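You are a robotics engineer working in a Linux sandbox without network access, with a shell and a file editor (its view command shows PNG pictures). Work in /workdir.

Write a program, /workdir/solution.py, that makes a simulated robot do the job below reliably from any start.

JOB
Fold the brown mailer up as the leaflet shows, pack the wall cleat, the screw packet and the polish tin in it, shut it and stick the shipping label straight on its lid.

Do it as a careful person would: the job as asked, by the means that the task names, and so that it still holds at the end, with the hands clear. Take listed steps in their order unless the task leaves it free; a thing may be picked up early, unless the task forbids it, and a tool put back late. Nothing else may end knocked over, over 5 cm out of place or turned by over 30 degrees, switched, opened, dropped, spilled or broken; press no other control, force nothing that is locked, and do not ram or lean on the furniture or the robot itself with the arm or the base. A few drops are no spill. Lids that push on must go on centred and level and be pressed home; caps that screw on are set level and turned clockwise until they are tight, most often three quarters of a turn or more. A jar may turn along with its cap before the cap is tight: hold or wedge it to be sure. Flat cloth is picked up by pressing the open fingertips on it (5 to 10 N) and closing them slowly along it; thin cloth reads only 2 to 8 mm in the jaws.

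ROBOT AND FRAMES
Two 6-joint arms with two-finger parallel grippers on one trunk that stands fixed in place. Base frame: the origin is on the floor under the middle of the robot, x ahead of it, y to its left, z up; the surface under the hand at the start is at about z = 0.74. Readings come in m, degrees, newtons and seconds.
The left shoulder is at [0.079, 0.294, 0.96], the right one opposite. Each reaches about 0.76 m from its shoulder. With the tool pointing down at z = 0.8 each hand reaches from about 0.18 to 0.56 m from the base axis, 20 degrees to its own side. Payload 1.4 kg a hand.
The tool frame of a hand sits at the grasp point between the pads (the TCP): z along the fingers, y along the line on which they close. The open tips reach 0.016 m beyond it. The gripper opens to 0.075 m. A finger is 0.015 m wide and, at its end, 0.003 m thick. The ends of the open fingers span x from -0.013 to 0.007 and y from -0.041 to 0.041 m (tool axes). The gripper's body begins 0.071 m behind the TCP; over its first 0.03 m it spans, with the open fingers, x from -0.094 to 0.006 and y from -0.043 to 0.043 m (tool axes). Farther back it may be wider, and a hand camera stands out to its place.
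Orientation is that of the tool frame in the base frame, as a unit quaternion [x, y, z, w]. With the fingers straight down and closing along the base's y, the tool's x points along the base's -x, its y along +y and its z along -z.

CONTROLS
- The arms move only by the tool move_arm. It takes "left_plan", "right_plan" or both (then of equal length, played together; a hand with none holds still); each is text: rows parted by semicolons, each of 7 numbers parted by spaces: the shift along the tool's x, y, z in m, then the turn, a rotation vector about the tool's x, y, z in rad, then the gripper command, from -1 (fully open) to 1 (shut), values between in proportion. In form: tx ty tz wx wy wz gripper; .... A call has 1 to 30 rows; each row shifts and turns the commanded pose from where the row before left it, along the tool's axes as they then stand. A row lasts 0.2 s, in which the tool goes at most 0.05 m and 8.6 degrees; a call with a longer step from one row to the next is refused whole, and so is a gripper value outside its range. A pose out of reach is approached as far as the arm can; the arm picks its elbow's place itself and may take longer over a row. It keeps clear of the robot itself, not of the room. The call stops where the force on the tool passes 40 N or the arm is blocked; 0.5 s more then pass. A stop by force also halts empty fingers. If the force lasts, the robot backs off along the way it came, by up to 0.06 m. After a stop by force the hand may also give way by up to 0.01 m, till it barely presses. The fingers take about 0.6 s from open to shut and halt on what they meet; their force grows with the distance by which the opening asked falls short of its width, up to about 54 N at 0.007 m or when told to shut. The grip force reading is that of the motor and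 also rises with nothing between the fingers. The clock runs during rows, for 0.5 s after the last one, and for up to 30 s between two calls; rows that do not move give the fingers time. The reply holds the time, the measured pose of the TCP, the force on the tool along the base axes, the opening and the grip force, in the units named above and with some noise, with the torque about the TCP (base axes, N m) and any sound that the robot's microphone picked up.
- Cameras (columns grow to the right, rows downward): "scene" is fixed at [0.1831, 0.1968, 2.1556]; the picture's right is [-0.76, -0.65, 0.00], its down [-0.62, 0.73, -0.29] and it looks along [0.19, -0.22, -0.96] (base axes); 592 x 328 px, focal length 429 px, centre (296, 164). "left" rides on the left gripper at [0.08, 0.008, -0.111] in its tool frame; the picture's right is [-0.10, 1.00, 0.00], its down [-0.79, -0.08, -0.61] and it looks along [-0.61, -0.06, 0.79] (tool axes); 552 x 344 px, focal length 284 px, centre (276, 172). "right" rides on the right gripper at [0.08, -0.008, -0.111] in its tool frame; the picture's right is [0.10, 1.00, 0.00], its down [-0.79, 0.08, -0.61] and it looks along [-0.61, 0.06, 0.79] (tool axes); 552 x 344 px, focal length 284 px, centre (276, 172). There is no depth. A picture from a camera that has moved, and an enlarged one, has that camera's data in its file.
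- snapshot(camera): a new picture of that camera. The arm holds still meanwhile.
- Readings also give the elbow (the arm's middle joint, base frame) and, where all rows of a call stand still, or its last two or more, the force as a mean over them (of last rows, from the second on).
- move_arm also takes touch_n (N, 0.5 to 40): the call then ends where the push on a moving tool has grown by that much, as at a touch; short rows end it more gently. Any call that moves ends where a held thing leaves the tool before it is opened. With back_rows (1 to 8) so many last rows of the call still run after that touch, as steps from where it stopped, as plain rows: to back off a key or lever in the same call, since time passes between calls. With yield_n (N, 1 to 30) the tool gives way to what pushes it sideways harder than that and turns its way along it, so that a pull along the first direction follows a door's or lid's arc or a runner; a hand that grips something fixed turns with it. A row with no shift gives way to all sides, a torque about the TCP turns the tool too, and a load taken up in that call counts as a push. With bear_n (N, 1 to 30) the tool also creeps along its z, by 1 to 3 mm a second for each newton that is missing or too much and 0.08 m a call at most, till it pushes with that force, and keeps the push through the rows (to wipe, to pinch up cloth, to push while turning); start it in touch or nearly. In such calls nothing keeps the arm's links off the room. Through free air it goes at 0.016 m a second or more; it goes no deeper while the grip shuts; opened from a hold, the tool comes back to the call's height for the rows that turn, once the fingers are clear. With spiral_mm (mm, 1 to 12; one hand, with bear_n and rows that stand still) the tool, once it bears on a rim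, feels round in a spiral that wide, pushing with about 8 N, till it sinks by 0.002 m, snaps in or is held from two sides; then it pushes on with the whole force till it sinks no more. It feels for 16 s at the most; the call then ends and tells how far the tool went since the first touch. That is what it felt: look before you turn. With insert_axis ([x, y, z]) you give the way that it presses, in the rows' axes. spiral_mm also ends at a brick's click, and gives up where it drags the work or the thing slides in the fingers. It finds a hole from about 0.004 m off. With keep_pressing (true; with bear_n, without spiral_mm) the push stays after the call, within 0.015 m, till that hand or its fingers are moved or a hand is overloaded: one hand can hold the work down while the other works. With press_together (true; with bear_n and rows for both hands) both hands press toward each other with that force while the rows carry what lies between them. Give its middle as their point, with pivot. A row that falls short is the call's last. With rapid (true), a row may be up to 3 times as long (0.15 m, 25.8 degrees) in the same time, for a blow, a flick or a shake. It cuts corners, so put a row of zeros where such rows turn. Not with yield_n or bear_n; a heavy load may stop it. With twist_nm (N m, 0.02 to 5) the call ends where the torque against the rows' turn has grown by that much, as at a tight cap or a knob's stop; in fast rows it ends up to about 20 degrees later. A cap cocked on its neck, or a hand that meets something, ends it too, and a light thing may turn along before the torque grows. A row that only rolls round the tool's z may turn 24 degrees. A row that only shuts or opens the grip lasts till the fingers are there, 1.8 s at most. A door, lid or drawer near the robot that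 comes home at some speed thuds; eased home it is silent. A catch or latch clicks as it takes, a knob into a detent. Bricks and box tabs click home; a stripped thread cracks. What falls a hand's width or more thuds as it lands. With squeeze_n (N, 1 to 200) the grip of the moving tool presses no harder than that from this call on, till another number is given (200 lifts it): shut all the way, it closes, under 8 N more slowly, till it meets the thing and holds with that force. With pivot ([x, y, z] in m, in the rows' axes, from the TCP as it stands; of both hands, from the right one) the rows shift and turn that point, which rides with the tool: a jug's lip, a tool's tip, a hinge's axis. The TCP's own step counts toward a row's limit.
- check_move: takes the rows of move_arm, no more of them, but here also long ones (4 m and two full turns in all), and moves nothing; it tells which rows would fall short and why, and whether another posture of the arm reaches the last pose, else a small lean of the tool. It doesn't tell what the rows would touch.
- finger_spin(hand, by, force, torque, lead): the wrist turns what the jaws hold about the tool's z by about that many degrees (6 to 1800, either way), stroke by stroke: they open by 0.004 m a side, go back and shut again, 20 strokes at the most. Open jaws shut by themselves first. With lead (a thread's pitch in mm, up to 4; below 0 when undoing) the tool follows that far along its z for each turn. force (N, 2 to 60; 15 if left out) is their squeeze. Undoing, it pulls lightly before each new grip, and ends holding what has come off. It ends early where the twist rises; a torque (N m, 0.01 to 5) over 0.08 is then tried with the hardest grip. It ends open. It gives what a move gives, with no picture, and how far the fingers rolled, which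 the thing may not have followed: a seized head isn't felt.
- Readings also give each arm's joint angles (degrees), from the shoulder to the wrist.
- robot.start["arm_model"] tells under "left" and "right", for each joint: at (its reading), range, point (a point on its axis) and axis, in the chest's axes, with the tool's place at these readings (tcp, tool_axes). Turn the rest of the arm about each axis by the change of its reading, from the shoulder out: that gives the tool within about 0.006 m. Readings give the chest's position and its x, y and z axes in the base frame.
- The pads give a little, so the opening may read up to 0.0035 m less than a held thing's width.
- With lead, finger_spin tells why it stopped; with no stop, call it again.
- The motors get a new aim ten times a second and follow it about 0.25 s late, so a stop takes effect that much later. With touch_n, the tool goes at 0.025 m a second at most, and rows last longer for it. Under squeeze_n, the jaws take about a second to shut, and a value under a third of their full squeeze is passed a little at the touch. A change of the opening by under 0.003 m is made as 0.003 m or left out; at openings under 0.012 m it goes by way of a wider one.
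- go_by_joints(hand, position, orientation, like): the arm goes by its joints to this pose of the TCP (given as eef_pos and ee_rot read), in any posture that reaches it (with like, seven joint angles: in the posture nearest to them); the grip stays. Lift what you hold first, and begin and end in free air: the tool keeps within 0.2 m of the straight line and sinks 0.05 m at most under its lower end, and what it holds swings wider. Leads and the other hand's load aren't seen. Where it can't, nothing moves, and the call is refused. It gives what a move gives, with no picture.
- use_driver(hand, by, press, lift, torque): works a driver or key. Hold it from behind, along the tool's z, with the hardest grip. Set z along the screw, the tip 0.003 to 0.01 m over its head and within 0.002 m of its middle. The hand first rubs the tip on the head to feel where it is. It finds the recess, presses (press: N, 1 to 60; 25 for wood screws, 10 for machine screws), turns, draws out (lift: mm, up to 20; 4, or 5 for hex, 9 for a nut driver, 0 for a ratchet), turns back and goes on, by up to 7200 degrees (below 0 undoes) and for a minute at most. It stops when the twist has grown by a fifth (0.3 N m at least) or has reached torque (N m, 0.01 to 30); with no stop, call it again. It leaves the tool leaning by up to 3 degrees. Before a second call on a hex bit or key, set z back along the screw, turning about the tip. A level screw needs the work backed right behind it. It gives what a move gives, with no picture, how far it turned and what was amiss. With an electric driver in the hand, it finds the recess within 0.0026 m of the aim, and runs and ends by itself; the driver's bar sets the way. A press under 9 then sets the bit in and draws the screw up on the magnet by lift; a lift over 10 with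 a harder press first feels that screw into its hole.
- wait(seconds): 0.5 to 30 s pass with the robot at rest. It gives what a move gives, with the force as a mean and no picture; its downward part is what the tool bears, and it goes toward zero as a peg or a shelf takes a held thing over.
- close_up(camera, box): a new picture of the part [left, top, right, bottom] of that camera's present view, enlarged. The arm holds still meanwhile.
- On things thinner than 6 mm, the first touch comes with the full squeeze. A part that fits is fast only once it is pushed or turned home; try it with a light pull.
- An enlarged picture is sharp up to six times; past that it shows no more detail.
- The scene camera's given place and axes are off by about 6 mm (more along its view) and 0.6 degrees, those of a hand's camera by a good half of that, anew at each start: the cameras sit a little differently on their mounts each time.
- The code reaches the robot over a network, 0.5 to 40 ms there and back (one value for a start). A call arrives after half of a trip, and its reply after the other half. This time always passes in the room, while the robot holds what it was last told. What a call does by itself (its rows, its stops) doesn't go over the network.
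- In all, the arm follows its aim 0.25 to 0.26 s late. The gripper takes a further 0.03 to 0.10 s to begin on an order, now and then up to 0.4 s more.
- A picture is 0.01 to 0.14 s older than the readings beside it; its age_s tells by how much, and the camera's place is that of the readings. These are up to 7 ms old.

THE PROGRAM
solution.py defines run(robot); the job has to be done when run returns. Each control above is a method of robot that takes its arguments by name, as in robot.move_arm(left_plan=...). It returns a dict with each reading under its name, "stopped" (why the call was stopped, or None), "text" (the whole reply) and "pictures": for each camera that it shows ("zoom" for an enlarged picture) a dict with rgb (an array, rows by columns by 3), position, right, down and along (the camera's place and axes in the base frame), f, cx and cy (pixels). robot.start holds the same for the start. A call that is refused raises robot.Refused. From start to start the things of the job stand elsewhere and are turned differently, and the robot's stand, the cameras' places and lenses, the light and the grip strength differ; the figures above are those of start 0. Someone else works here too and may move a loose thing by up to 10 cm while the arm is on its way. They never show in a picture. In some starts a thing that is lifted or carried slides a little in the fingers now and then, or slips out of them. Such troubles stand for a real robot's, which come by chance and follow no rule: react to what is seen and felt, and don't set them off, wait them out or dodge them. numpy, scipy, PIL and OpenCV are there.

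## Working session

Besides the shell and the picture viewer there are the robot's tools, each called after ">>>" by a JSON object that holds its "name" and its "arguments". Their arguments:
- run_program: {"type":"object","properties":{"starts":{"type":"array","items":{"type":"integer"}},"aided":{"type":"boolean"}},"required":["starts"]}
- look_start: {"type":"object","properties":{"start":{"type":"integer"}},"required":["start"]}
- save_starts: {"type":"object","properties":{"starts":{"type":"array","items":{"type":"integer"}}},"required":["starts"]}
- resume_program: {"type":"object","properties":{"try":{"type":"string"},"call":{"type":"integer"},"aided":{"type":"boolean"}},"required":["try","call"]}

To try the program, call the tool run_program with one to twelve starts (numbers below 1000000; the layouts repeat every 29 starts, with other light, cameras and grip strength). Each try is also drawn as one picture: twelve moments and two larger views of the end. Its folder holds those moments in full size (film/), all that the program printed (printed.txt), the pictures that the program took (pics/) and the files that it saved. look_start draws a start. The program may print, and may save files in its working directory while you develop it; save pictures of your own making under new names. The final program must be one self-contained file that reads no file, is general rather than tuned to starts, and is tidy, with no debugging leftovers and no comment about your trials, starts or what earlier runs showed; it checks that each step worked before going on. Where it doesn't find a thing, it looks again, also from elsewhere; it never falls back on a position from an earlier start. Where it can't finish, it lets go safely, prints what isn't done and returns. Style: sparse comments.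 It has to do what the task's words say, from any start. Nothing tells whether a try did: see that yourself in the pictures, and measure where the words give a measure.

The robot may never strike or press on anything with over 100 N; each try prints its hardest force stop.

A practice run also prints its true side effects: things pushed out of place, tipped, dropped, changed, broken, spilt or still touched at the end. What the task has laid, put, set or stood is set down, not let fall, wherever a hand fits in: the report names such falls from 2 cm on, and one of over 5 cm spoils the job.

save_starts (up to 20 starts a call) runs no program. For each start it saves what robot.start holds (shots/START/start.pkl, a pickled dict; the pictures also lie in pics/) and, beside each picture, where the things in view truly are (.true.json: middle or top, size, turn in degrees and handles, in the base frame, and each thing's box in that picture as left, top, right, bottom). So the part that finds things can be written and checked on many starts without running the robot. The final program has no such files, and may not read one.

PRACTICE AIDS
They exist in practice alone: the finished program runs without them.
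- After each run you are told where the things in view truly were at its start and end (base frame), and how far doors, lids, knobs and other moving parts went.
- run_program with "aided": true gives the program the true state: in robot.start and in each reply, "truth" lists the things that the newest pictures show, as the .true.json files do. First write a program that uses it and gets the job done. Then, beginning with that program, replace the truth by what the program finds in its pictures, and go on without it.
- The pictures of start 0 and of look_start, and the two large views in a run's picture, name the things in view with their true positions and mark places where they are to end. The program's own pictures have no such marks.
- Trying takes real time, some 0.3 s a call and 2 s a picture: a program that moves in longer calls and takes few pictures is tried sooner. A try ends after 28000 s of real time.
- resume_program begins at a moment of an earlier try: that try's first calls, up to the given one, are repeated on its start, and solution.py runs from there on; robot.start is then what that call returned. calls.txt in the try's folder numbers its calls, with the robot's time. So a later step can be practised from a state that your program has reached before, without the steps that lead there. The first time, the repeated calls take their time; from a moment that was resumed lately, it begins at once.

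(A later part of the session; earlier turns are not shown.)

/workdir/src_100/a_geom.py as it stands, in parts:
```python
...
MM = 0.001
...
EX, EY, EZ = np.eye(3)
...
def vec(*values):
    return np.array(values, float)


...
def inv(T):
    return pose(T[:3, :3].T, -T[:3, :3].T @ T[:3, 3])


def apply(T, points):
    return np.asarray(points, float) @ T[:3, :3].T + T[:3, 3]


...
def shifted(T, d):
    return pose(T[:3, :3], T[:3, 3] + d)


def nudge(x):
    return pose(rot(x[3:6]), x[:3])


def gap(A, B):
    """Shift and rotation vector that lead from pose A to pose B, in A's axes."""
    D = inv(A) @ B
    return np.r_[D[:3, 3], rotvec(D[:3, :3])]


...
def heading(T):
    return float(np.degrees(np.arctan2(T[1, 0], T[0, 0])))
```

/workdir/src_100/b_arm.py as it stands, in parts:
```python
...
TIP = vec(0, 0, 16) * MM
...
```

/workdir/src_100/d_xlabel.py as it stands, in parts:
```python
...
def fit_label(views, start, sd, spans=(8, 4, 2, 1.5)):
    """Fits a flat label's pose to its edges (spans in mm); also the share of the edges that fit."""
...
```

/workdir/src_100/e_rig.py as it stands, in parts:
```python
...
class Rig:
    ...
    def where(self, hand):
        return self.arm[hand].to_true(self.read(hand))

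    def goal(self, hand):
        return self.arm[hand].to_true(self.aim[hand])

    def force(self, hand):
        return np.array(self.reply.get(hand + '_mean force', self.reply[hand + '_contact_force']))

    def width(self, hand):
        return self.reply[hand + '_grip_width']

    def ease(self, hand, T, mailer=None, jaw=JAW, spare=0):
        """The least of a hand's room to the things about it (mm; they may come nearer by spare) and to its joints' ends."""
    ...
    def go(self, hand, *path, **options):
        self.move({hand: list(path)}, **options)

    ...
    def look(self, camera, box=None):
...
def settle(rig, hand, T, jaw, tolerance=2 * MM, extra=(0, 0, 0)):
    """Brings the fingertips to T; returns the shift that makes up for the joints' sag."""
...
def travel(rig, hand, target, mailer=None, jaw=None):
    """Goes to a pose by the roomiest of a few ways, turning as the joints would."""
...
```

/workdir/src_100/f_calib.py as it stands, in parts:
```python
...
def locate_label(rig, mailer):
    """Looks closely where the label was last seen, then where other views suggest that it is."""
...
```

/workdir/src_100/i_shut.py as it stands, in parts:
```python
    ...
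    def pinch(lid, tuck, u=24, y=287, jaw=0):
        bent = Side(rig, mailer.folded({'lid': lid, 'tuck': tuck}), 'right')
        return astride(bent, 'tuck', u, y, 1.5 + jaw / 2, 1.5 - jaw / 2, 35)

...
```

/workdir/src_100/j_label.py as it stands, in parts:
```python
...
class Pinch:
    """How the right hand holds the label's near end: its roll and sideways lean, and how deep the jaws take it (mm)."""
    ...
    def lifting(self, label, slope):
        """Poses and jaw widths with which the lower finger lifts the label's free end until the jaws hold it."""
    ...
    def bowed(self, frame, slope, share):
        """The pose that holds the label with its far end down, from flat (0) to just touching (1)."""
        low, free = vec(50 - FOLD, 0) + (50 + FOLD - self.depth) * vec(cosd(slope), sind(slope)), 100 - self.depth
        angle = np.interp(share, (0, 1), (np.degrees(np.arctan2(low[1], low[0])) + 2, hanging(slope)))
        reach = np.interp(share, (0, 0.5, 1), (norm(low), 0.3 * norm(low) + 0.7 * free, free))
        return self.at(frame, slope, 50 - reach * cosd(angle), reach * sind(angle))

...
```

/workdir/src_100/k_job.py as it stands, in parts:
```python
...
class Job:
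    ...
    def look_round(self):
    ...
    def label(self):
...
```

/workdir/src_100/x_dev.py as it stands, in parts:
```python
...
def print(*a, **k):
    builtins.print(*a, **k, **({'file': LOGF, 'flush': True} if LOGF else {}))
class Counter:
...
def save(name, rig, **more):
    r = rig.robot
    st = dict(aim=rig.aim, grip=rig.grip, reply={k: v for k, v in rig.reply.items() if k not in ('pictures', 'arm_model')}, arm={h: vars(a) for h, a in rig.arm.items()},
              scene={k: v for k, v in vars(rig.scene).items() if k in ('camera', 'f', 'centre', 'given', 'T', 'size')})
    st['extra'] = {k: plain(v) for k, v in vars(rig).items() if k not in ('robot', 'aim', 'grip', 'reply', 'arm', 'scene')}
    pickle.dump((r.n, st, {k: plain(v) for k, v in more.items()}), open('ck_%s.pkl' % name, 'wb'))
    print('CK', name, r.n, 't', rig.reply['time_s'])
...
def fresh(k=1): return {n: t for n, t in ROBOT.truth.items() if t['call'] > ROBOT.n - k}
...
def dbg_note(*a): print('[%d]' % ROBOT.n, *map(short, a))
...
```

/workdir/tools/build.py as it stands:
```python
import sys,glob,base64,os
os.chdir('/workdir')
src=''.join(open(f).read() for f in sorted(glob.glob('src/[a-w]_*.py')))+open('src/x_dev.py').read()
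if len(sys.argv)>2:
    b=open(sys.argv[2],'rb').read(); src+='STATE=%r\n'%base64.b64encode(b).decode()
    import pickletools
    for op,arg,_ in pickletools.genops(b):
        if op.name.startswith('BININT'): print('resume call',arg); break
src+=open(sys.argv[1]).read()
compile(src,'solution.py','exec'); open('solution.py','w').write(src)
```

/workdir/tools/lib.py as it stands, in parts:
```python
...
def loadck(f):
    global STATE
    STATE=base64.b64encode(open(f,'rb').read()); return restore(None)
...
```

```bash
cd /workdir && cat > /tmp/t1.py <<'E'
import sys; sys.path.insert(0,'/workdir/tools')
from lib import *
for run in sys.argv[1:]:
    rig,st=loadck(f'/workdir/runs/{run}/ck_8.pkl'); label=rig.bench.label
    print(run,label[:3,3]*1000,heading(label))
    room=lambda T,jaw,spare=0: rig.ease('right',T,None,jaw,spare)
    for roll in (90,-90):
        print('roll',roll,'slopes',list(range(15,81,5)))
        for lean in range(-90,91,10):
            row=[]
            for slope in range(15,81,5):
                p=Pinch(roll,lean)
                row.append(min(room(T,j,12) for T,j in p.lifting(label,slope)[::3]))
            if max(row)>-5: print('%4d'%lean,' '.join('%4.0f'%v for v in row))
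E
python3 /tmp/t1.py 099_start420; sed -n 1,200p src/b_arm.py
```

```text
099_start420 [ 245.2 -390.4  815. ] -107.7207877925833
roll 90 slopes [15, 20, 25, 30, 35, 40, 45, 50, 55, 60, 65, 70, 75, 80]
 -70  -34  -29  -21  -19  -18  -16  -14  -13  -11  -10   -9   -8   -5   -2
 -60  -34  -26  -20  -15  -11   -7   -0    6   12   15   15   16   16   17
 -50  -38  -30  -22  -18  -16  -13  -10   -5    1    8   14   17   21   22
 -40  -44  -37  -34  -33  -30  -23  -16   -9   -4    2    8   12   16   20
 -30  -75  -63  -48  -34  -28  -26  -23  -18  -13   -6    1    5   10   15
 -20 -100  -78  -54  -40  -38  -31  -24  -18  -15  -11   -7   -2    5   11
 -10  -99  -76  -50  -44  -37  -32  -25  -19  -16  -13   -9   -5   -0    8
   0 -103 -179 -245 -222 -170 -128  -83  -22  -19  -15  -12   -9   -2    2
  10 -101  -84 -188 -102 -148 -104  -32  -24  -20  -17  -14  -11   -6   -2
roll -90 slopes [15, 20, 25, 30, 35, 40, 45, 50, 55, 60, 65, 70, 75, 80]
 -30 -104  -87  -87 -154 -174 -159 -149  -97  -61  -34  -15   -5    2   10
 -20 -102  -86 -185 -207 -163 -116  -81  -22  -19  -15  -13   -9   -2    6
 -10  -97  -74 -154 -151 -111  -56  -35  -25  -22  -19  -16  -12   -8   -0

# ---------------------------------------------------------------- arms

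TIP = vec(0, 0, 16) * MM
CORNER = vec(5, 0, 16) * MM  # where leaning fingertips touch
JAW = 0.075
MOVING = [0, 1, 3, 4, 5, 6]


FINGER = np.array([(x, y, z) for z in np.linspace(16, -55, 9) for y in (0, 2.5 + (16 - z) / 4)
                   for x in np.linspace(np.interp(-z, (-16, 35, 55), (-6, -58, -94)), 6, 4)]) * MM
PALM = np.array([(x, y, z) for x in np.linspace(-94, 6, 5) for y in np.linspace(-45, 45, 4) for z in (-64, -95)]
                + [(x, y, z) for x in (35, 65, 95) for y in (-21, 21) for z in (-96, -126)]) * MM


def tool(R, at, point=TIP):
    """The hand's pose with axes R that puts its given point at a place."""
    return pose(R, np.asarray(at, float) - R @ point)


class Arm:
    """Closed-form kinematics of one arm, with the offsets of its joint readings."""

    def __init__(self, hand, start):
        model = start['arm_model'][hand]
        points = np.array(model['point'])[MOVING] + start['chest position']
        self.hand, self.side = hand, SIDE[hand]
        self.limits = np.radians(np.array(model['range'])[MOVING])
        self.base = vec(points[0, 0], points[0, 1], points[1, 2])
        self.offset = np.zeros(6)
        self.shift = np.zeros(3)
        self.mount = np.eye(4)

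    SHOULDER, UPPER, FORE, WRIST = 0.02, 0.264, vec(0.245, 0.06), 0.074
    HAND = vec(0.044, 0, 0.1663)
    STIFFNESS = vec(200, 250, 200, 16, 16, 9)
    HOME = np.radians((0, 20, 88, 72, 90, 0))

    def chain(self, q):
        """Tool pose and the places of shoulder, elbow, wrist pitch and wrist yaw."""
        R1 = rot(EZ * (-self.side * q[0]))
        shoulder = self.base + R1[:, 0] * self.SHOULDER
        elbow = shoulder + R1 @ vec(np.sin(q[1]), 0, np.cos(q[1])) * self.UPPER
        R3 = R1 @ rot(EY * (q[1] + q[2] - np.pi / 2))
        pitch = elbow + R3 @ vec(self.FORE[0], 0, self.FORE[1])
        R4 = R3 @ rot(EY * q[3])
        wrist = pitch + R4[:, 0] * self.WRIST
        R = R4 @ rot(EZ * (self.side * (q[4] - np.pi / 2))) @ rot(EX * (-self.side * q[5])) @ np.c_[-EZ, EY, EX]
        return pose(R, wrist + R @ self.HAND), (shoulder, elbow, pitch, wrist), R4

    def forward(self, q):
        return self.chain(q)[0]

    def inverse(self, T):
        """Joint angles for a pose, and how far inside their ranges they are (degrees)."""
        R = T[:3, :3]
        w = T[:3, 3] - R @ self.HAND - self.base
        yaw = np.arctan2(w[1], w[0])
        R = rot(-EZ * yaw) @ R
        pitch = np.pi / 2 + np.arctan2(-R[0, 2], -R[2, 2])
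        swing = np.arcsin(np.clip(R[1, 2], -1, 1))
        rest = rot(-EZ * swing) @ rot(-EY * pitch) @ R
        roll = np.arctan2(rest[2, 1], rest[1, 1])
        x = np.hypot(w[0], w[1]) - self.SHOULDER - self.WRIST * np.cos(pitch)
        z = w[2] + self.WRIST * np.sin(pitch)
        fore, reach = norm(self.FORE), np.hypot(x, z)
        c = (reach ** 2 - self.UPPER ** 2 - fore ** 2) / (2 * self.UPPER * fore)
        bend = np.arccos(np.clip(c, -1, 1))
        q1 = np.arctan2(x, z) - np.arctan2(fore * np.sin(bend), self.UPPER + fore * np.cos(bend))
        q2 = bend + np.arctan2(self.FORE[1], self.FORE[0])
        q = vec(-self.side * yaw, q1, q2, pitch - q1 - q2 + np.pi / 2,
                np.pi / 2 + self.side * swing, -self.side * roll)
        room = np.minimum(q - self.offset - self.limits[:, 0], self.limits[:, 1] - q + self.offset).min()
        return q, float(np.degrees(min(room, 0.6 * (bend - 0.15) - max(c - 1, 0))))

    def adjust(self, offset, shift, mount):
        """Takes over a calibration; in the home posture the wrist's offsets turn the hand without shifting it."""
        bent = self.forward(self.HOME + offset * (0, 0, 0, 1, 1, 1))
        self.offset, self.shift, self.mount = offset.copy(), shift + (self.forward(self.HOME) - bent)[:3, 3], nudge(mount)

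    def to_true(self, T):
        return shifted(self.forward(self.inverse(T)[0] + self.offset), self.shift)

    def to_read(self, T):
        return self.forward(self.inverse(shifted(T, -self.shift))[0] - self.offset)

    def room(self, T):
        return self.inverse(T)[1]

    def eased(self, T):
        """The pose leaned outward about the fingertips, where that keeps the wrist off its stop and the elbow bent."""
        tip = apply(T, TIP)
        for lean in range(20):
            leaned = about(tip, unit(np.cross(tip - self.base, EZ)), lean) @ T
            q = self.inverse(leaned)[0] - self.offset
            if q[3] < self.limits[3, 1] - np.radians(4) and q[2] > np.radians(32):
                return leaned
        return T

    def pushing(self, T, force, point=TIP):
        """The pose to ask of the soft joints so that the hand, standing at T, pushes with a force."""
        q = self.inverse(T)[0]
        here = apply(self.forward(q), point)
        torque = [(apply(self.forward(q + d), point) - here) @ force / 1e-5 for d in np.eye(6) * 1e-5]
        return self.forward(q + torque / self.STIFFNESS)

    def spheres(self, T, jaw):
        """Centres and radii that stand for the hand, the wrist and the forearm."""
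        _, (_, elbow, pitch, wrist), R = self.chain(self.inverse(T)[0])
        hand = np.vstack([(FINGER + EY * jaw / 2) * (1, s, 1) for s in (-1, 1)] + [PALM])
        links = np.vstack([np.linspace(elbow, pitch, 7), np.linspace(pitch, wrist + T[:3, 2] * 0.05, 5),
                           wrist + R[:, 2] * 0.04, wrist + R[:, 2] * 0.075])
        return np.vstack([apply(T, hand), links]), np.r_[np.zeros(len(hand)), np.full(len(links), 0.035)]
```

```bash
cd /workdir && cat > src/x20.py <<'E'
def probe(rig, label, pinch, slope, peel):
    first, jaw = pinch.lifting(label, slope)[0]
    travel(rig, 'right', shifted(first, EZ * 0.04 - first[:3, 2] * 0.04), None, jaw)
    extra = settle(rig, 'right', shifted(first, EZ * 0.015), jaw, 3 * MM)
    seen, share = fit_label([rig.look('right')], label, vec(0.004, 0.004, 0.002, 0.005, 0.005, 0.02), (7, 4, 2, 1.5))
    dbg_note('close', share, gap(label, seen)[:3] * 1000, np.degrees(gap(label, seen)[3:]), fresh().get('shipping label'))
    if share > 0.5:
        label = label @ nudge(gap(label, seen) * (1, 1, 1, 0, 0, 1))
    path = pinch.lifting(label, slope)
    extra = settle(rig, 'right', path[0][0], jaw, 1.2 * MM, extra)
    def show(tag, T):
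        v = rig.look('right'); t = fresh().get('shipping label') or {}
        low = lambda T: apply(inv(label), apply(T, TIP)) * 1000
        dbg_note(tag, 'want', low(T), 'err', low(rig.where('right')) - low(T), rig.force('right'), rig.width('right') * 1000, vec(*t.get('centre', (0, 0, 0))) * 1000, t.get('size'), t.get('yaw'), t.get('tilt'))
    show('ready', path[0][0])
    for a, b in ((1, 3), (3, 6), (6, 10), (10, 13)):
        try: rig.go('right', *[(shifted(T, extra), j) for T, j in path[a:b]], step=0.003, rest=2)
        except Trouble as e: dbg_note(e)
        show('s%d' % b, path[b - 1][0])
    if peel:
        for share in (0.25, 0.5, 0.75, 1):
            rig.go('right', shifted(pinch.bowed(label, slope, share), extra), step=0.004, rest=1)
            show('b%s' % share, pinch.bowed(label, slope, share))
        rig.go('right', shifted(rig.goal('right'), EZ * 0.05), step=0.015)
        show('up', rig.goal('right')); rig.look('scene')
    else:
        rig.go('right', *[(shifted(T, extra), j) for T, j in path[::-1]], step=0.004, rest=1)
        rig.go('right', shifted(first, EZ * 0.04 - first[:3, 2] * 0.04))

def run(robot):
    job = Job(Counter(robot)); job.look_round(); rig = job.rig
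    save('1', job.rig, k=1, **{n: v for n, v in vars(job).items() if n != 'rig'})
    label = locate_label(rig, job.mailer)
    if label[0, 3] < 0.3:
        vs = [(90, -40, 75), (90, -50, 65), (90, -60, 55)]
    else:
        vs = [(90, 0, 35)]
    for v in vs:
        dbg_note('VARIANT', v)
        try: probe(rig, label, Pinch(*v[:2]), v[2], v is vs[-1])
        except Trouble as e: dbg_note('TROUBLE', e)
E
python3 tools/build.py src/x20.py
```

```text
(no output)
```

>>> {"name": "run_program", "arguments": {"starts": [2015,2018,14,333], "aided": true}}

```text
start 2015: the program ran to its end; ended at 125 s after 112 calls; force stops 0; side effects: kit label is still touched; picture: runs/102_start2015/film.png
truly, at the start (base frame, m): brown mailer middle [0.339, 0.052, 0.741], turned -116.0 degrees; wall cleat middle [0.228, 0.311, 0.748], turned -141.0 degrees; brown mailer inside top [0.343, 0.05, 0.743], turned -116.0 degrees; screw packet middle [0.509, 0.37, 0.748], turned -59.0 degrees; polish tin middle [0.509, 0.192, 0.748], turned -177.0 degrees; shipping label middle [0.248, -0.387, 0.815], turned -108.0 degrees; brown mailer left front ear middle [0.308, 0.211, 0.741], turned to -0.0 degrees (shut 90.0, open 0.0); brown mailer right back ear middle [0.371, -0.108, 0.741], turned to 0.0 degrees (shut 90.0, open 0.0); brown mailer right outer wall middle [0.278, -0.072, 0.741], turned to 0.0 degrees (shut 90.0, open 0.0); brown mailer right wall top middle [0.262, -0.106, 0.741], turned to 0.0 degrees (shut 90.0, open 0.0); brown mailer right inner wall middle [0.245, -0.14, 0.741], turned to 0.0 degrees (shut 90.0, open 0.0); brown mailer left wall top middle [0.417, 0.209, 0.741], turned to 0.0 degrees (shut 90.0, open 0.0); brown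 mailer left outer wall middle [0.4, 0.175, 0.741], turned to 0.0 degrees (shut 90.0, open 0.0); brown mailer left inner wall middle [0.433, 0.243, 0.741], turned to 0.0 degrees (shut 90.0, open 0.0); brown mailer back wall middle [0.429, 0.007, 0.741], turned to -0.0 degrees (shut 90.0, open 0.0); brown mailer right front ear middle [0.193, -0.021, 0.741], turned to -0.0 degrees (shut 90.0, open 0.0)
truly, at the end (base frame, m): brown mailer middle [0.339, 0.052, 0.741], turned -116.0 degrees; wall cleat middle [0.228, 0.311, 0.748], turned -141.0 degrees; brown mailer inside top [0.343, 0.05, 0.743], turned -116.0 degrees; screw packet middle [0.509, 0.37, 0.748], turned -59.0 degrees; polish tin middle [0.509, 0.192, 0.748], turned -177.0 degrees; shipping label middle [0.263, -0.391, 0.913], turned -105.0 degrees; label feeder middle [0.28, -0.398, 0.777], turned -108.0 degrees; brown mailer left front ear middle [0.308, 0.211, 0.741], turned to -0.0 degrees (shut 90.0, open 0.0); brown mailer right inner wall middle [0.245, -0.14, 0.741], turned to 0.0 degrees (shut 90.0, open 0.0); brown mailer left inner wall middle [0.433, 0.243, 0.741], turned to 0.0 degrees (shut 90.0, open 0.0); brown mailer left wall top middle [0.417, 0.209, 0.741], turned to 0.0 degrees (shut 90.0, open 0.0); brown mailer left outer wall middle [0.4, 0.175, 0.741], turned to 0.0 degrees (shut 90.0, open 0.0); brown mailer right wall top middle [0.262, -0.106, 0.741], turned to 0.0 degrees (shut 90.0, open 0.0); brown mailer front wall middle [0.25, 0.096, 0.741], turned to 0.0 degrees (shut 90.0, open 0.0); brown mailer right back ear middle [0.371, -0.108, 0.741], turned to 0.0 degrees (shut 90.0, open 0.0); brown mailer right outer wall middle [0.278, -0.072, 0.741], turned to 0.0 degrees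 (shut 90.0, open 0.0)
truly, parts that move: brown mailer left front ear turns from 90 (shut) to 0 (open) degrees: -0 at the start, -0 to -0 on the way, -0 at the end; brown mailer right back ear turns from 90 (shut) to 0 (open) degrees: 0 at the start, 0 to 0 on the way, 0 at the end; brown mailer right outer wall turns from 90 (shut) to 0 (open) degrees: 0 at the start, 0 to 0 on the way, 0 at the end; brown mailer right wall top turns from 90 (shut) to 0 (open) degrees: 0 at the start, 0 to 0 on the way, 0 at the end; brown mailer right inner wall turns from 90 (shut) to 0 (open) degrees: 0 at the start, 0 to 0 on the way, 0 at the end; brown mailer left wall top turns from 90 (shut) to 0 (open) degrees: 0 at the start, 0 to 0 on the way, 0 at the end; brown mailer left outer wall turns from 90 (shut) to 0 (open) degrees: 0 at the start, 0 to 0 on the way, 0 at the end; brown mailer left inner wall turns from 90 (shut) to 0 (open) degrees: 0 at the start, 0 to 0 on the way, 0 at the end

start 2018: the program ran to its end; ended at 81 s after 72 calls; force stops 0; side effects: kit label is still touched; picture: runs/102_start2018/film.png
truly, at the start (base frame, m): brown mailer middle [0.441, -0.206, 0.741], turned -98.0 degrees; wall cleat middle [0.414, 0.129, 0.748], turned 72.0 degrees; brown mailer inside top [0.445, -0.207, 0.743], turned -98.0 degrees; screw packet middle [0.63, -0.005, 0.748], turned -118.0 degrees; polish tin middle [0.658, 0.185, 0.748], turned -47.0 degrees; shipping label middle [0.451, -0.588, 0.815], turned -101.0 degrees; brown mailer front wall middle [0.342, -0.192, 0.741], turned to 0.0 degrees (shut 90.0, open 0.0); brown mailer right front ear middle [0.325, -0.321, 0.741], turned to -0.0 degrees (shut 90.0, open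 0.0); brown mailer right outer wall middle [0.421, -0.343, 0.741], turned to 0.0 degrees (shut 90.0, open 0.0); brown mailer right wall top middle [0.416, -0.381, 0.741], turned to 0.0 degrees (shut 90.0, open 0.0); brown mailer left front ear middle [0.362, -0.064, 0.741], turned to -0.0 degrees (shut 90.0, open 0.0); brown mailer right inner wall middle [0.411, -0.417, 0.741], turned to 0.0 degrees (shut 90.0, open 0.0); brown mailer left outer wall middle [0.46, -0.07, 0.741], turned to 0.0 degrees (shut 90.0, open 0.0); brown mailer back wall middle [0.54, -0.221, 0.741], turned to -0.0 degrees (shut 90.0, open 0.0); brown mailer right back ear middle [0.52, -0.349, 0.741], turned to 0.0 degrees (shut 90.0, open 0.0); brown mailer left wall top middle [0.466, -0.032, 0.741], turned to 0.0 degrees (shut 90.0, open 0.0)
truly, at the end (base frame, m): brown mailer middle [0.441, -0.206, 0.741], turned -98.0 degrees; wall cleat middle [0.414, 0.129, 0.748], turned 72.0 degrees; brown mailer inside top [0.445, -0.207, 0.743], turned -98.0 degrees; screw packet middle [0.63, -0.005, 0.748], turned -118.0 degrees; polish tin middle [0.658, 0.185, 0.748], turned -47.0 degrees; shipping label middle [0.464, -0.592, 0.898], turned -101.0 degrees; label feeder middle [0.483, -0.594, 0.777], turned -101.0 degrees; brown mailer right inner wall middle [0.411, -0.417, 0.741], turned to 0.0 degrees (shut 90.0, open 0.0); brown mailer right wall top middle [0.416, -0.381, 0.741], turned to 0.0 degrees (shut 90.0, open 0.0); brown mailer right outer wall middle [0.421, -0.343, 0.741], turned to 0.0 degrees (shut 90.0, open 0.0); brown mailer right back ear middle [0.52, -0.349, 0.741], turned to 0.0 degrees (shut 90.0, open 0.0); brown mailer right front ear middle [0.325, -0.321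, 0.741], turned to -0.0 degrees (shut 90.0, open 0.0); brown mailer right lid wing middle [0.622, -0.352, 0.741], turned to 0.0 degrees (shut 90.0, open 0.0); fence lock lever middle [0.69, 0.36, 0.935], turned to -0.0 degrees (shut 0.0, open 75.0); brown mailer back wall middle [0.54, -0.221, 0.741], turned to -0.0 degrees (shut 90.0, open 0.0); brown mailer left inner wall middle [0.471, 0.005, 0.741], turned to 0.0 degrees (shut 90.0, open 0.0)
truly, parts that move: brown mailer front wall turns from 90 (shut) to 0 (open) degrees: 0 at the start, 0 to 0 on the way, 0 at the end; brown mailer right front ear turns from 90 (shut) to 0 (open) degrees: -0 at the start, -0 to -0 on the way, -0 at the end; brown mailer right outer wall turns from 90 (shut) to 0 (open) degrees: 0 at the start, 0 to 0 on the way, 0 at the end; brown mailer right wall top turns from 90 (shut) to 0 (open) degrees: 0 at the start, 0 to 0 on the way, 0 at the end; brown mailer left front ear turns from 90 (shut) to 0 (open) degrees: -0 at the start, -0 to -0 on the way, -0 at the end; brown mailer right inner wall turns from 90 (shut) to 0 (open) degrees: 0 at the start, 0 to 0 on the way, 0 at the end; brown mailer left outer wall turns from 90 (shut) to 0 (open) degrees: 0 at the start, 0 to 0 on the way, 0 at the end; brown mailer back wall turns from 90 (shut) to 0 (open) degrees: -0 at the start, -0 to -0 on the way, -0 at the end

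start 14: the program ran to its end; ended at 108 s after 95 calls; force stops 0; side effects: kit label is still touched; picture: runs/102_start14/film.png
truly, at the start (base frame, m): brown mailer middle [0.339, 0.052, 0.741], turned -116.0 degrees; wall cleat middle [0.228, 0.311, 0.748], turned -141.0 degrees; brown mailer inside top [0.343, 0.05, 0.743], turned -116.0 degrees; screw packet middle [0.509, 0.37, 0.748], turned -59.0 degrees; polish tin middle [0.509, 0.192, 0.748], turned -177.0 degrees; shipping label middle [0.248, -0.387, 0.815], turned -108.0 degrees; brown mailer right outer wall middle [0.278, -0.072, 0.741], turned to 0.0 degrees (shut 90.0, open 0.0); brown mailer right wall top middle [0.262, -0.106, 0.741], turned to 0.0 degrees (shut 90.0, open 0.0); brown mailer right front ear middle [0.193, -0.021, 0.741], turned to -0.0 degrees (shut 90.0, open 0.0); brown mailer right inner wall middle [0.245, -0.14, 0.741], turned to 0.0 degrees (shut 90.0, open 0.0); brown mailer left front ear middle [0.308, 0.211, 0.741], turned to -0.0 degrees (shut 90.0, open 0.0); brown mailer right back ear middle [0.371, -0.108, 0.741], turned to 0.0 degrees (shut 90.0, open 0.0); brown mailer front wall middle [0.25, 0.096, 0.741], turned to 0.0 degrees (shut 90.0, open 0.0); brown mailer left outer wall middle [0.4, 0.175, 0.741], turned to 0.0 degrees (shut 90.0, open 0.0); brown mailer left wall top middle [0.417, 0.209, 0.741], turned to 0.0 degrees (shut 90.0, open 0.0); brown mailer left inner wall middle [0.433, 0.243, 0.741], turned to 0.0 degrees (shut 90.0, open 0.0)
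truly, at the end (base frame, m): brown mailer middle [0.339, 0.052, 0.741], turned -116.0 degrees; wall cleat middle [0.228, 0.311, 0.748], turned -141.0 degrees; brown mailer inside top [0.343, 0.05, 0.743], turned -116.0 degrees; screw packet middle [0.509, 0.37, 0.748], turned -59.0 degrees; polish tin middle [0.509, 0.192, 0.748], turned -177.0 degrees; shipping label middle [0.262, -0.388, 0.905], turned -118.0 degrees; label feeder middle [0.28, -0.397, 0.777], turned -108.0 degrees; brown mailer left front ear middle [0.308, 0.211, 0.741], turned to -0.0 degrees (shut 90.0, open 0.0); brown mailer right inner wall middle [0.245, -0.14, 0.741], turned to 0.0 degrees (shut 90.0, open 0.0); brown mailer left inner wall middle [0.433, 0.243, 0.741], turned to 0.0 degrees (shut 90.0, open 0.0); brown mailer left wall top middle [0.417, 0.209, 0.741], turned to 0.0 degrees (shut 90.0, open 0.0); brown mailer left outer wall middle [0.4, 0.175, 0.741], turned to 0.0 degrees (shut 90.0, open 0.0); brown mailer right wall top middle [0.262, -0.106, 0.741], turned to 0.0 degrees (shut 90.0, open 0.0); brown mailer front wall middle [0.25, 0.096, 0.741], turned to 0.0 degrees (shut 90.0, open 0.0); brown mailer right back ear middle [0.371, -0.108, 0.741], turned to 0.0 degrees (shut 90.0, open 0.0); brown mailer right outer wall middle [0.278, -0.072, 0.741], turned to 0.0 degrees (shut 90.0, open 0.0)
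truly, parts that move: brown mailer right outer wall turns from 90 (shut) to 0 (open) degrees: 0 at the start, 0 to 0 on the way, 0 at the end; brown mailer right wall top turns from 90 (shut) to 0 (open) degrees: 0 at the start, 0 to 0 on the way, 0 at the end; brown mailer right front ear turns from 90 (shut) to 0 (open) degrees: -0 at the start, -0 to -0 on the way, -0 at the end; brown mailer right inner wall turns from 90 (shut) to 0 (open) degrees: 0 at the start, 0 to 0 on the way, 0 at the end; brown mailer left front ear turns from 90 (shut) to 0 (open) degrees: -0 at the start, -0 to -0 on the way, -0 at the end; brown mailer right back ear turns from 90 (shut) to 0 (open) degrees: 0 at the start, 0 to 0 on the way, 0 at the end; brown mailer front wall turns from 90 (shut) to 0 (open) degrees: 0 at the start, 0 to 0 on the way, 0 at the end; brown mailer left outer wall turns from 90 (shut) to 0 (open) degrees: 0 at the start, 0 to 0 on the way, 0 at the end

start 333: the program ran to its end; ended at 151 s after 121 calls; force stops 1, the hardest at 40 N; side effects: kit label is still touched; picture: runs/102_start333/film.png
truly, at the start (base frame, m): brown mailer middle [0.339, 0.052, 0.741], turned -116.0 degrees; wall cleat middle [0.228, 0.311, 0.748], turned -141.0 degrees; brown mailer inside top [0.343, 0.05, 0.743], turned -116.0 degrees; screw packet middle [0.509, 0.37, 0.748], turned -59.0 degrees; polish tin middle [0.509, 0.192, 0.748], turned -177.0 degrees; shipping label middle [0.248, -0.387, 0.815], turned -108.0 degrees; brown mailer left front ear middle [0.308, 0.211, 0.741], turned to -0.0 degrees (shut 90.0, open 0.0); brown mailer left inner wall middle [0.433, 0.243, 0.741], turned to 0.0 degrees (shut 90.0,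 open 0.0); brown mailer left wall top middle [0.417, 0.209, 0.741], turned to 0.0 degrees (shut 90.0, open 0.0); brown mailer left outer wall middle [0.4, 0.175, 0.741], turned to 0.0 degrees (shut 90.0, open 0.0); brown mailer right outer wall middle [0.278, -0.072, 0.741], turned to 0.0 degrees (shut 90.0, open 0.0); brown mailer right wall top middle [0.262, -0.106, 0.741], turned to 0.0 degrees (shut 90.0, open 0.0); brown mailer right front ear middle [0.193, -0.021, 0.741], turned to -0.0 degrees (shut 90.0, open 0.0); brown mailer right inner wall middle [0.245, -0.14, 0.741], turned to 0.0 degrees (shut 90.0, open 0.0); brown mailer right back ear middle [0.371, -0.108, 0.741], turned to 0.0 degrees (shut 90.0, open 0.0); brown mailer front wall middle [0.25, 0.096, 0.741], turned to 0.0 degrees (shut 90.0, open 0.0)
truly, at the end (base frame, m): brown mailer middle [0.339, 0.052, 0.741], turned -116.0 degrees; wall cleat middle [0.228, 0.311, 0.748], turned -141.0 degrees; brown mailer inside top [0.343, 0.05, 0.743], turned -116.0 degrees; screw packet middle [0.509, 0.37, 0.748], turned -59.0 degrees; polish tin middle [0.509, 0.192, 0.748], turned -177.0 degrees; shipping label middle [0.215, -0.298, 0.843], turned 72.0 degrees; label feeder middle [0.268, -0.347, 0.785], turned -108.0 degrees; brown mailer right inner wall middle [0.245, -0.14, 0.741], turned to 0.0 degrees (shut 90.0, open 0.0); brown mailer right wall top middle [0.262, -0.106, 0.741], turned to 0.0 degrees (shut 90.0, open 0.0); brown mailer right outer wall middle [0.278, -0.072, 0.741], turned to 0.0 degrees (shut 90.0, open 0.0); brown mailer left front ear middle [0.308, 0.211, 0.741], turned to -0.0 degrees (shut 90.0, open 0.0); brown mailer right back ear middle [0.371, -0.108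, 0.741], turned to 0.0 degrees (shut 90.0, open 0.0); brown mailer right front ear middle [0.193, -0.021, 0.741], turned to -0.0 degrees (shut 90.0, open 0.0); brown mailer left inner wall middle [0.433, 0.243, 0.741], turned to 0.0 degrees (shut 90.0, open 0.0); brown mailer left wall top middle [0.417, 0.209, 0.741], turned to 0.0 degrees (shut 90.0, open 0.0); brown mailer left outer wall middle [0.4, 0.175, 0.741], turned to 0.0 degrees (shut 90.0, open 0.0)
truly, parts that move: brown mailer left front ear turns from 90 (shut) to 0 (open) degrees: -0 at the start, -0 to -0 on the way, -0 at the end; brown mailer left inner wall turns from 90 (shut) to 0 (open) degrees: 0 at the start, 0 to 0 on the way, 0 at the end; brown mailer left wall top turns from 90 (shut) to 0 (open) degrees: 0 at the start, 0 to 0 on the way, 0 at the end; brown mailer left outer wall turns from 90 (shut) to 0 (open) degrees: 0 at the start, 0 to 0 on the way, 0 at the end; brown mailer right outer wall turns from 90 (shut) to 0 (open) degrees: 0 at the start, 0 to 0 on the way, 0 at the end; brown mailer right wall top turns from 90 (shut) to 0 (open) degrees: 0 at the start, 0 to 0 on the way, 0 at the end; brown mailer right front ear turns from 90 (shut) to 0 (open) degrees: -0 at the start, -0 to -0 on the way, -0 at the end; brown mailer right inner wall turns from 90 (shut) to 0 (open) degrees: 0 at the start, 0 to 0 on the way, 0 at the end
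```

```bash
cd /workdir && for s in 2015 2018 14 333; do echo == $s; grep -A100 "CK 1" runs/102_start$s/log.txt | cut -c1-230; done
```

```text
== 2015
CK 1 51 t 59.6
[54] label 0.99 [ 245.3 -394.4  815. ] [ 244.9 -392.9  815. ] -107.9 [ 3.7 10.7] [0.248, -0.387, 0.815]
[54] VARIANT 90 -40 75
[58] close 0.91 [-4.1  2.4  2.2] [ 0.  -0.8  0.2] {'name': 'shipping label', 'centre': [0.248, -0.387, 0.815], 'size': [0.092, 0.1, 0.0], 'yaw': -108.0, 'tilt': 0, 'foot_top_z': [0.814, 0.816], 'call': 58}
[61] ready want [-28.  -22.3   0.4] err [-0.5  0.9  0.5] [-0.7 -0.3  0.9] 75.0 [ 248. -387.  815.] [0.092, 0.1, 0.0] -108.0 0
[63] s3 want [-28.  -10.6   6. ] err [ 0.2 -1.8 -1.6] [-1.8  1.  -2.9] 75.0 [ 249. -387.  817.] [0.092, 0.1, 0.0] -108.0 0
[65] s6 want [-28.   -8.7  17.8] err [-1.5 -0.8 -3.5] [ 1.   1.4 -1.6] 64.1 [ 250. -389.  827.] [0.092, 0.1, 0.0] -108.0 0
[67] s10 want [-28.  -14.9  19.4] err [-0.8  1.1 -2.1] [ 2.1  1.5 -2.1] 12.3 [ 248. -392.  829.] [0.092, 0.1, 0.0] -108.0 0
[69] s13 want [-28.  -20.8  17.8] err [-1.   1.7 -1.2] [ 1.7  1.  -0.7] 0.00 [ 248. -392.  829.] [0.092, 0.1, 0.0] -108.0 0
[71] VARIANT 90 -50 65
[75] close 0.90 [-5.6  2.2  2.5] [ 0.1 -0.7  0.5] {'name': 'shipping label', 'centre': [0.249, -0.387, 0.815], 'size': [0.092, 0.1, 0.0], 'yaw': -108.0, 'tilt': 0, 'foot_top_z': [0.814, 0.816], 'call': 75}
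[77] ready want [-28.  -31.8  -1.4] err [-0.   0.  -0.3] [-0.7 -2.   2.9] 58.0 [ 249. -387.  815.] [0.092, 0.1, 0.0] -108.0 0
[79] s3 want [-28.  -16.    3.9] err [ 1.2 -0.2 -3.9] [-0.6  1.3 -2.8] 58.0 [ 249. -387.  819.] [0.092, 0.1, 0.0] -108.0 0
[81] s6 want [-28.  -14.6  15.4] err [ 0.5  1.1 -4.5] [ 0.2  0.8 -2.8] 49.8 [ 249. -390.  825.] [0.092, 0.1, 0.0] -108.0 0
[83] s10 want [-28.  -17.8  19.7] err [-2.   4.  -5.6] [ 1.8  1.1 -2.8] 11.8 [ 253. -393.  834.] [0.092, 0.1, 0.0] -108.0 6
[85] s13 want [-28.  -23.5  17. ] err [-0.7  3.9 -2.8] [ 0.1 -1.1  2. ] 0.00 [ 256. -392.  837.] [0.092, 0.1, 0.0] -108.0 19
[87] VARIANT 90 -60 55
[90] close 0.42 [-5.3 -7.   2.2] [-0.1 -0.  -4.4] {'name': 'shipping label', 'centre': [0.231, -0.383, 0.812], 'size': [0.092, 0.1, 0.0], 'yaw': -111.0, 'tilt': 0, 'foot_top_z': [0.808, 0.816], 'call': 90}
[93] ready want [-28.  -41.3  -0.6] err [ 0.3 -0.   0.2] [-0.2  1.   2.9] 41.2 [ 233. -387.  800.] [0.092, 0.1, 0.0] -111.0 0
[95] s3 want [-28.  -23.    4.4] err [-0.   1.  -4.9] [ 0.1  2.1 -3.2] 41.2 [ 232. -389.  799.] [0.092, 0.1, 0.0] -111.0 0
[97] s6 want [-28.  -21.5  14.4] err [ 1.   2.4 -5.8] [ 0.   2.  -3.2] 36.1 [ 231. -386.  804.] [0.092, 0.1, 0.0] -111.0 0
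[99] s10 want [-28.  -20.9  19.4] err [ 1.1 -4.6 -9.5] [-3.8  3.1 -4.8] 12.0 [ 232. -383.  816.] [0.092, 0.1, 0.0] -112.0 7
[101] s13 want [-28.  -26.1  15.8] err [ 2.3 11.3 10.1] [ 2.4 -0.7  7.3] 0.80 [ 249. -390.  839.] [0.092, 0.1, 0.0] -107.0 48
[103] b0.25 want [-28.  -23.5  33.7] err [ 0.5  6.2 -3.7] [ 1.5  0.4 -3. ] 0.30 [ 245. -385.  840.] [0.092, 0.1, 0.0] -106.0 54
[105] b0.5 want [-28.  -17.   49.2] err [ 0.8  3.6 -4.1] [ 1.4  1.7 -1.9] 0.30 [ 247. -386.  848.] [0.092, 0.1, 0.0] -104.0 54
[107] b0.75 want [-28.   -6.3  62.4] err [ 0.9  1.6 -6.1] [ 0.1  1.5 -3.2] 0.30 [ 252. -388.  854.] [0.092, 0.1, 0.0] -103.0 55
[109] b1 want [-28.    7.   73.3] err [ 0.3  1.8 -6. ] [-0.4  2.3 -3.2] 0.30 [ 262. -390.  864.] [0.092, 0.1, 0.0] -106.0 55
[111] up want [-27.2   6.2 120.5] err [-1.2  3.7 -4.5] [ 1.5  0.5 -2.2] 0.30 [ 263. -391.  913.] [0.092, 0.1, 0.0] -105.0 55
== 2018
CK 1 42 t 51.5
[45] label 1.00 [ 447.2 -593.9  815. ] [ 445.4 -592.9  817.7] -101.3 [-4.6  7.7] [0.451, -0.588, 0.815]
[45] VARIANT 90 0 35
[50] close 0.96 [-0.9  1.2  3.4] [ 0.8 -1.  -0.5] {'name': 'shipping label', 'centre': [0.451, -0.588, 0.815], 'size': [0.092, 0.1, 0.0], 'yaw': -101.0, 'tilt': 0, 'foot_top_z': [0.814, 0.816], 'call': 50}
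[53] ready want [  0.  -50.9   1.5] err [ 0.6 -0.3 -0.5] [-2.5  0.7  0.3] 25.2 [ 451. -588.  815.] [0.092, 0.1, 0.0] -101.0 0
[55] s3 want [  0.  -29.1   6.1] err [0.1 0.3 0. ] [-0.4  0.1 -3.3] 25.2 [ 451. -588.  818.] [0.092, 0.1, 0.0] -101.0 0
[57] s6 want [ -0.  -28.3  12.7] err [ 0.6  0.1 -1.2] [-1.  -0.2 -3.7] 22.3 [ 451. -588.  821.] [0.092, 0.1, 0.0] -101.0 0
[59] s10 want [ -0.  -26.8  17.4] err [ 1.6 -0.4 -0.5] [-0.  -0.3 -3.7] 11.3 [ 454. -589.  826.] [0.092, 0.1, 0.0] -101.0 0
[61] s13 want [ -0.  -30.6  12.1] err [ 1.7 -1.5 -0.5] [-0.4 -0.1  3. ] 0.00 [ 454. -588.  826.] [0.092, 0.1, 0.0] -101.0 1
[63] b0.25 want [  0.  -29.5  24.9] err [ 2.4  0.3 -1.2] [-0.4  0.9 -3.7] 0.00 [ 456. -589.  831.] [0.092, 0.1, 0.0] -101.0 18
[65] b0.5 want [  0.  -26.   36.2] err [ 1.7 -0.3 -0.6] [-0.1  0.6 -4. ] 0.00 [ 456. -591.  837.] [0.092, 0.1, 0.0] -101.0 26
[67] b0.75 want [  0.  -20.6  46.7] err [ 0.3  0.1 -0.9] [-0.5 -0.5 -3.4] 0.00 [ 459. -590.  842.] [0.092, 0.1, 0.0] -101.0 33
[69] b1 want [  0.  -13.6  56.4] err [ 1.   0.5 -0.5] [-0.2  0.  -2.6] 0.00 [ 462. -591.  847.] [0.092, 0.1, 0.0] -101.0 42
[71] up want [  1.8 -13.5 105.3] err [-0.8  3.   3.4] [ 0.  -0.9 -3.2] 0.00 [ 464. -592.  899.] [0.092, 0.1, 0.0] -101.0 42
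== 14
CK 1 46 t 56.4
[49] label 1.00 [ 244.8 -391.5  815. ] [ 244.8 -391.7  815. ] -107.8 [ 8.6 17.4] [0.248, -0.387, 0.815]
[49] VARIANT 90 -40 75
[53] close 0.91 [-1.5  0.6  1.5] [-0.2 -0.9  0.1] {'name': 'shipping label', 'centre': [0.248, -0.387, 0.815], 'size': [0.092, 0.1, 0.0], 'yaw': -108.0, 'tilt': 0, 'foot_top_z': [0.814, 0.816], 'call': 53}
[55] ready want [-28.  -22.3   0.4] err [0.  0.4 0.1] [-0.1 -0.3  2.4] 75.0 [ 248. -387.  815.] [0.092, 0.1, 0.0] -108.0 0
[57] s3 want [-28.  -10.6   6. ] err [-0.8  0.1 -1.7] [-0.8  1.3 -2.7] 75.0 [ 248. -387.  816.] [0.092, 0.1, 0.0] -108.0 0
[59] s6 want [-28.   -8.7  17.8] err [-0.3  0.9 -1.9] [ 0.5  1.4 -2.3] 63.9 [ 250. -389.  827.] [0.092, 0.1, 0.0] -108.0 0
[61] s10 want [-28.  -14.9  19.4] err [ 0.1  2.  -0.4] [ 2.1  1.1 -1.7] 12.0 [ 248. -392.  830.] [0.092, 0.1, 0.0] -108.0 0
[63] s13 want [-28.  -20.8  17.8] err [-0.1  3.2  0.4] [ 0.  -0.5 -0.8] 0.00 [ 248. -392.  830.] [0.092, 0.1, 0.0] -108.0 0
[65] VARIANT 90 -50 65
[68] TROUBLE a pose was out of reach
[68] VARIANT 90 -60 55
[72] close 0.82 [-5.3  0.5  0.7] [-0.3 -0.5  0.7] {'name': 'shipping label', 'centre': [0.248, -0.387, 0.815], 'size': [0.092, 0.1, 0.0], 'yaw': -108.0, 'tilt': 0, 'foot_top_z': [0.814, 0.816], 'call': 72}
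[76] ready want [-28.  -41.3  -0.6] err [-0.1  1.4  0.3] [-0.5 -1.2  2.5] 41.1 [ 248. -387.  815.] [0.092, 0.1, 0.0] -108.0 0
[78] s3 want [-28.  -23.    4.4] err [ 0.5 -2.4 -2.8] [-0.6  1.4 -2.6] 41.1 [ 248. -387.  815.] [0.092, 0.1, 0.0] -108.0 0
[80] s6 want [-28.  -21.5  14.4] err [-0.6 -1.8 -4.4] [ 0.2  1.4 -3.2] 36.0 [ 248. -388.  822.] [0.092, 0.1, 0.0] -108.0 0
[82] s10 want [-28.  -20.9  19.4] err [-1. -1. -5.] [-0.3  1.3 -3.2] 12.3 [ 250. -389.  829.] [0.092, 0.1, 0.0] -108.0 3
[84] s13 want [-28.  -26.1  15.8] err [-1.   4.2 -0.6] [ 2.6 -0.4  1.7] 0.30 [ 255. -389.  832.] [0.092, 0.1, 0.0] -108.0 10
[86] b0.25 want [-28.  -23.5  33.7] err [-0.8  1.7 -2.6] [ 1.2  1.2 -3.2] 0.30 [ 253. -388.  840.] [0.092, 0.1, 0.0] -108.0 27
[88] b0.5 want [-28.  -17.   49.2] err [-0.7 -0.4 -4.8] [ 0.7  2.2 -3.2] 0.30 [ 253. -388.  846.] [0.092, 0.1, 0.0] -107.0 37
[90] b0.75 want [-28.   -6.3  62.4] err [-1.2 -1.7 -4.8] [-0.2  1.1 -2.2] 0.30 [ 257. -389.  853.] [0.092, 0.1, 0.0] -110.0 48
[92] b1 want [-28.    7.   73.3] err [-1.4 -1.4 -4.4] [-1.5 -1.4  0.2] 0.30 [ 265. -390.  858.] [0.092, 0.1, 0.0] -121.0 55
[94] up want [-27.3   0.7 118.3] err [-3.1  6.4  0.2] [ 0.6  0.4 -2.4] 0.30 [ 262. -387.  904.] [0.092, 0.1, 0.0] -118.0 61
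== 333
CK 1 84 t 104.3
[87] label 1.00 [ 244.3 -390.7  815. ] [ 244.6 -392.4  815.4] -107.9 [4.1 8.9] [0.248, -0.387, 0.815]
[87] VARIANT 90 -40 75
[90] close 0.94 [-3.9  2.5  2.9] [-0.  -0.7  0.3] {'name': 'shipping label', 'centre': [0.248, -0.387, 0.815], 'size': [0.092, 0.1, 0.0], 'yaw': -108.0, 'tilt': 0, 'foot_top_z': [0.814, 0.816], 'call': 90}
[93] ready want [-28.  -22.3   0.4] err [-0.5 -0.4  0.2] [-3.5 -1.2  1.3] 75.0 [ 248. -387.  815.] [0.092, 0.1, 0.0] -108.0 0
[95] s3 want [-28.  -10.6   6. ] err [-0.7 -2.5 -2.1] [-0.3  1.1 -2.8] 75.0 [ 248. -387.  816.] [0.092, 0.1, 0.0] -108.0 0
[97] s6 want [-28.   -8.7  17.8] err [-1.7  0.5 -1.9] [ 1.4  1.2 -2.5] 64.0 [ 250. -391.  829.] [0.092, 0.1, 0.0] -108.0 0
[99] s10 want [-28.  -14.9  19.4] err [-1.6  2.7 -1.8] [ 1.9  0.6 -2.2] 12.3 [ 248. -392.  829.] [0.092, 0.1, 0.0] -108.0 0
[101] s13 want [-28.  -20.8  17.8] err [-0.6  3.3 -0.2] [ 1.9  0.7 -1.9] 0.00 [ 249. -392.  829.] [0.092, 0.1, 0.0] -108.0 1
[103] VARIANT 90 -50 65
[106] close 0.21 [-5.7 -1.9  6.8] [-0.1 -1.  -1.1] {'name': 'shipping label', 'centre': [0.245, -0.363, 0.846], 'size': [0.092, 0.1, 0.0], 'yaw': 142.0, 'tilt': 95, 'foot_top_z': [0.793, 0.9], 'call': 106}
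[109] ready want [-28.  -31.8  -1.4] err [-0.6 -0.4 -0.7] [-1.1  0.   3.2] 58.0 [ 221. -354.  831.] [0.092, 0.1, 0.0] 101.0 82
[111] s3 want [-28.  -16.    3.9] err [ 2.3 -9.7 -3.4] [-5.   2.7 -3.5] 58.2 [ 225. -351.  831.] [0.092, 0.1, 0.0] 94.0 84
[113] s6 want [-28.  -14.6  15.4] err [ -1.3  -8.5 -11.6] [-3.7  1.9 -8. ] 51.0 [ 223. -349.  833.] [0.092, 0.1, 0.0] 90.0 87
  [114] STOPPED stopped in row 4 (right hand): the force on the tool passed its limit at 40 N (the readings are from after the stop); the commanded pose is now the measured one
[114] stopped in row 4 (right hand): the force on the tool passed its limit at 40 N (the readings are from after the stop); the commanded pose is now the measured one
[115] s10 want [-28.  -17.8  19.7] err [ -5.2 -12.5 -20. ] [ 1.  -2.5  0.9] 37.6 [ 224. -347.  832.] [0.092, 0.1, 0.0] 86.0 82
[117] s13 want [-28.  -23.5  17. ] err [ -7.   -6.6 -18.8] [ 2.1 -1.8  0. ] 37.2 [ 226. -343.  828.] [0.092, 0.1, 0.0] 75.0 90
[119] TROUBLE a pose was out of reach
[119] VARIANT 90 -60 55
[121] TROUBLE a pose was out of reach
```

```bash
cd /workdir && ls runs/102_start2015/pics/*.png | sed 's/.*\///' | tr '\n' ' '; python3 - <<'E'
import glob,os,sys
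sys.path.insert(0,'/tmp')
from PIL import Image, ImageDraw
def mm(fs,out,cols=4,crop=None,w=480,h=300):
    im=Image.new('RGB',(cols*w,((len(fs)+cols-1)//cols)*h))
    for i,f in enumerate(fs):
        a=Image.open(f).convert('RGB')
        if crop: a=a.crop(crop)
        a=a.resize((w,h),Image.LANCZOS); ImageDraw.Draw(a).text((3,3),f[5:],fill=(255,0,0)); im.paste(a,((i%cols)*w,(i//cols)*h))
    im.save(out)
fs=[]
for s,lo in ((2015,61),(14,55),(333,93)):
    fs+=[f for f in sorted(glob.glob(f'runs/102_start{s}/pics/*_right.png')) if lo<=int(os.path.basename(f)[:3])][:5]
mm(fs,'/tmp/a.png',5,(110,0,440,290),380,334)
E
```

```text
000_left.png 000_right.png 000_scene.png 002_scene.png 004_scene.png 005_zoom.png 007_left.png 010_left.png 012_left.png 015_left.png 017_left.png 019_left.png 022_left.png 024_left.png 028_right.png 030_right.png 033_right.png 035_right.png 038_right.png 040_right.png 042_right.png 045_right.png 047_zoom.png 049_scene.png 052_right.png 054_right.png 058_right.png 063_right.png 068_right.png 071_right.png 074_right.png 076_right.png 078_right.png 081_right.png 088_right.png 091_right.png 093_right.png 095_right.png 098_right.png 100_right.png 106_right.png 110_right.png 112_right.png 114_right.png 117_right.png 119_right.png 121_right.png 123_right.png 126_right.png 128_right.png 130_right.png 131_scene.png 
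```

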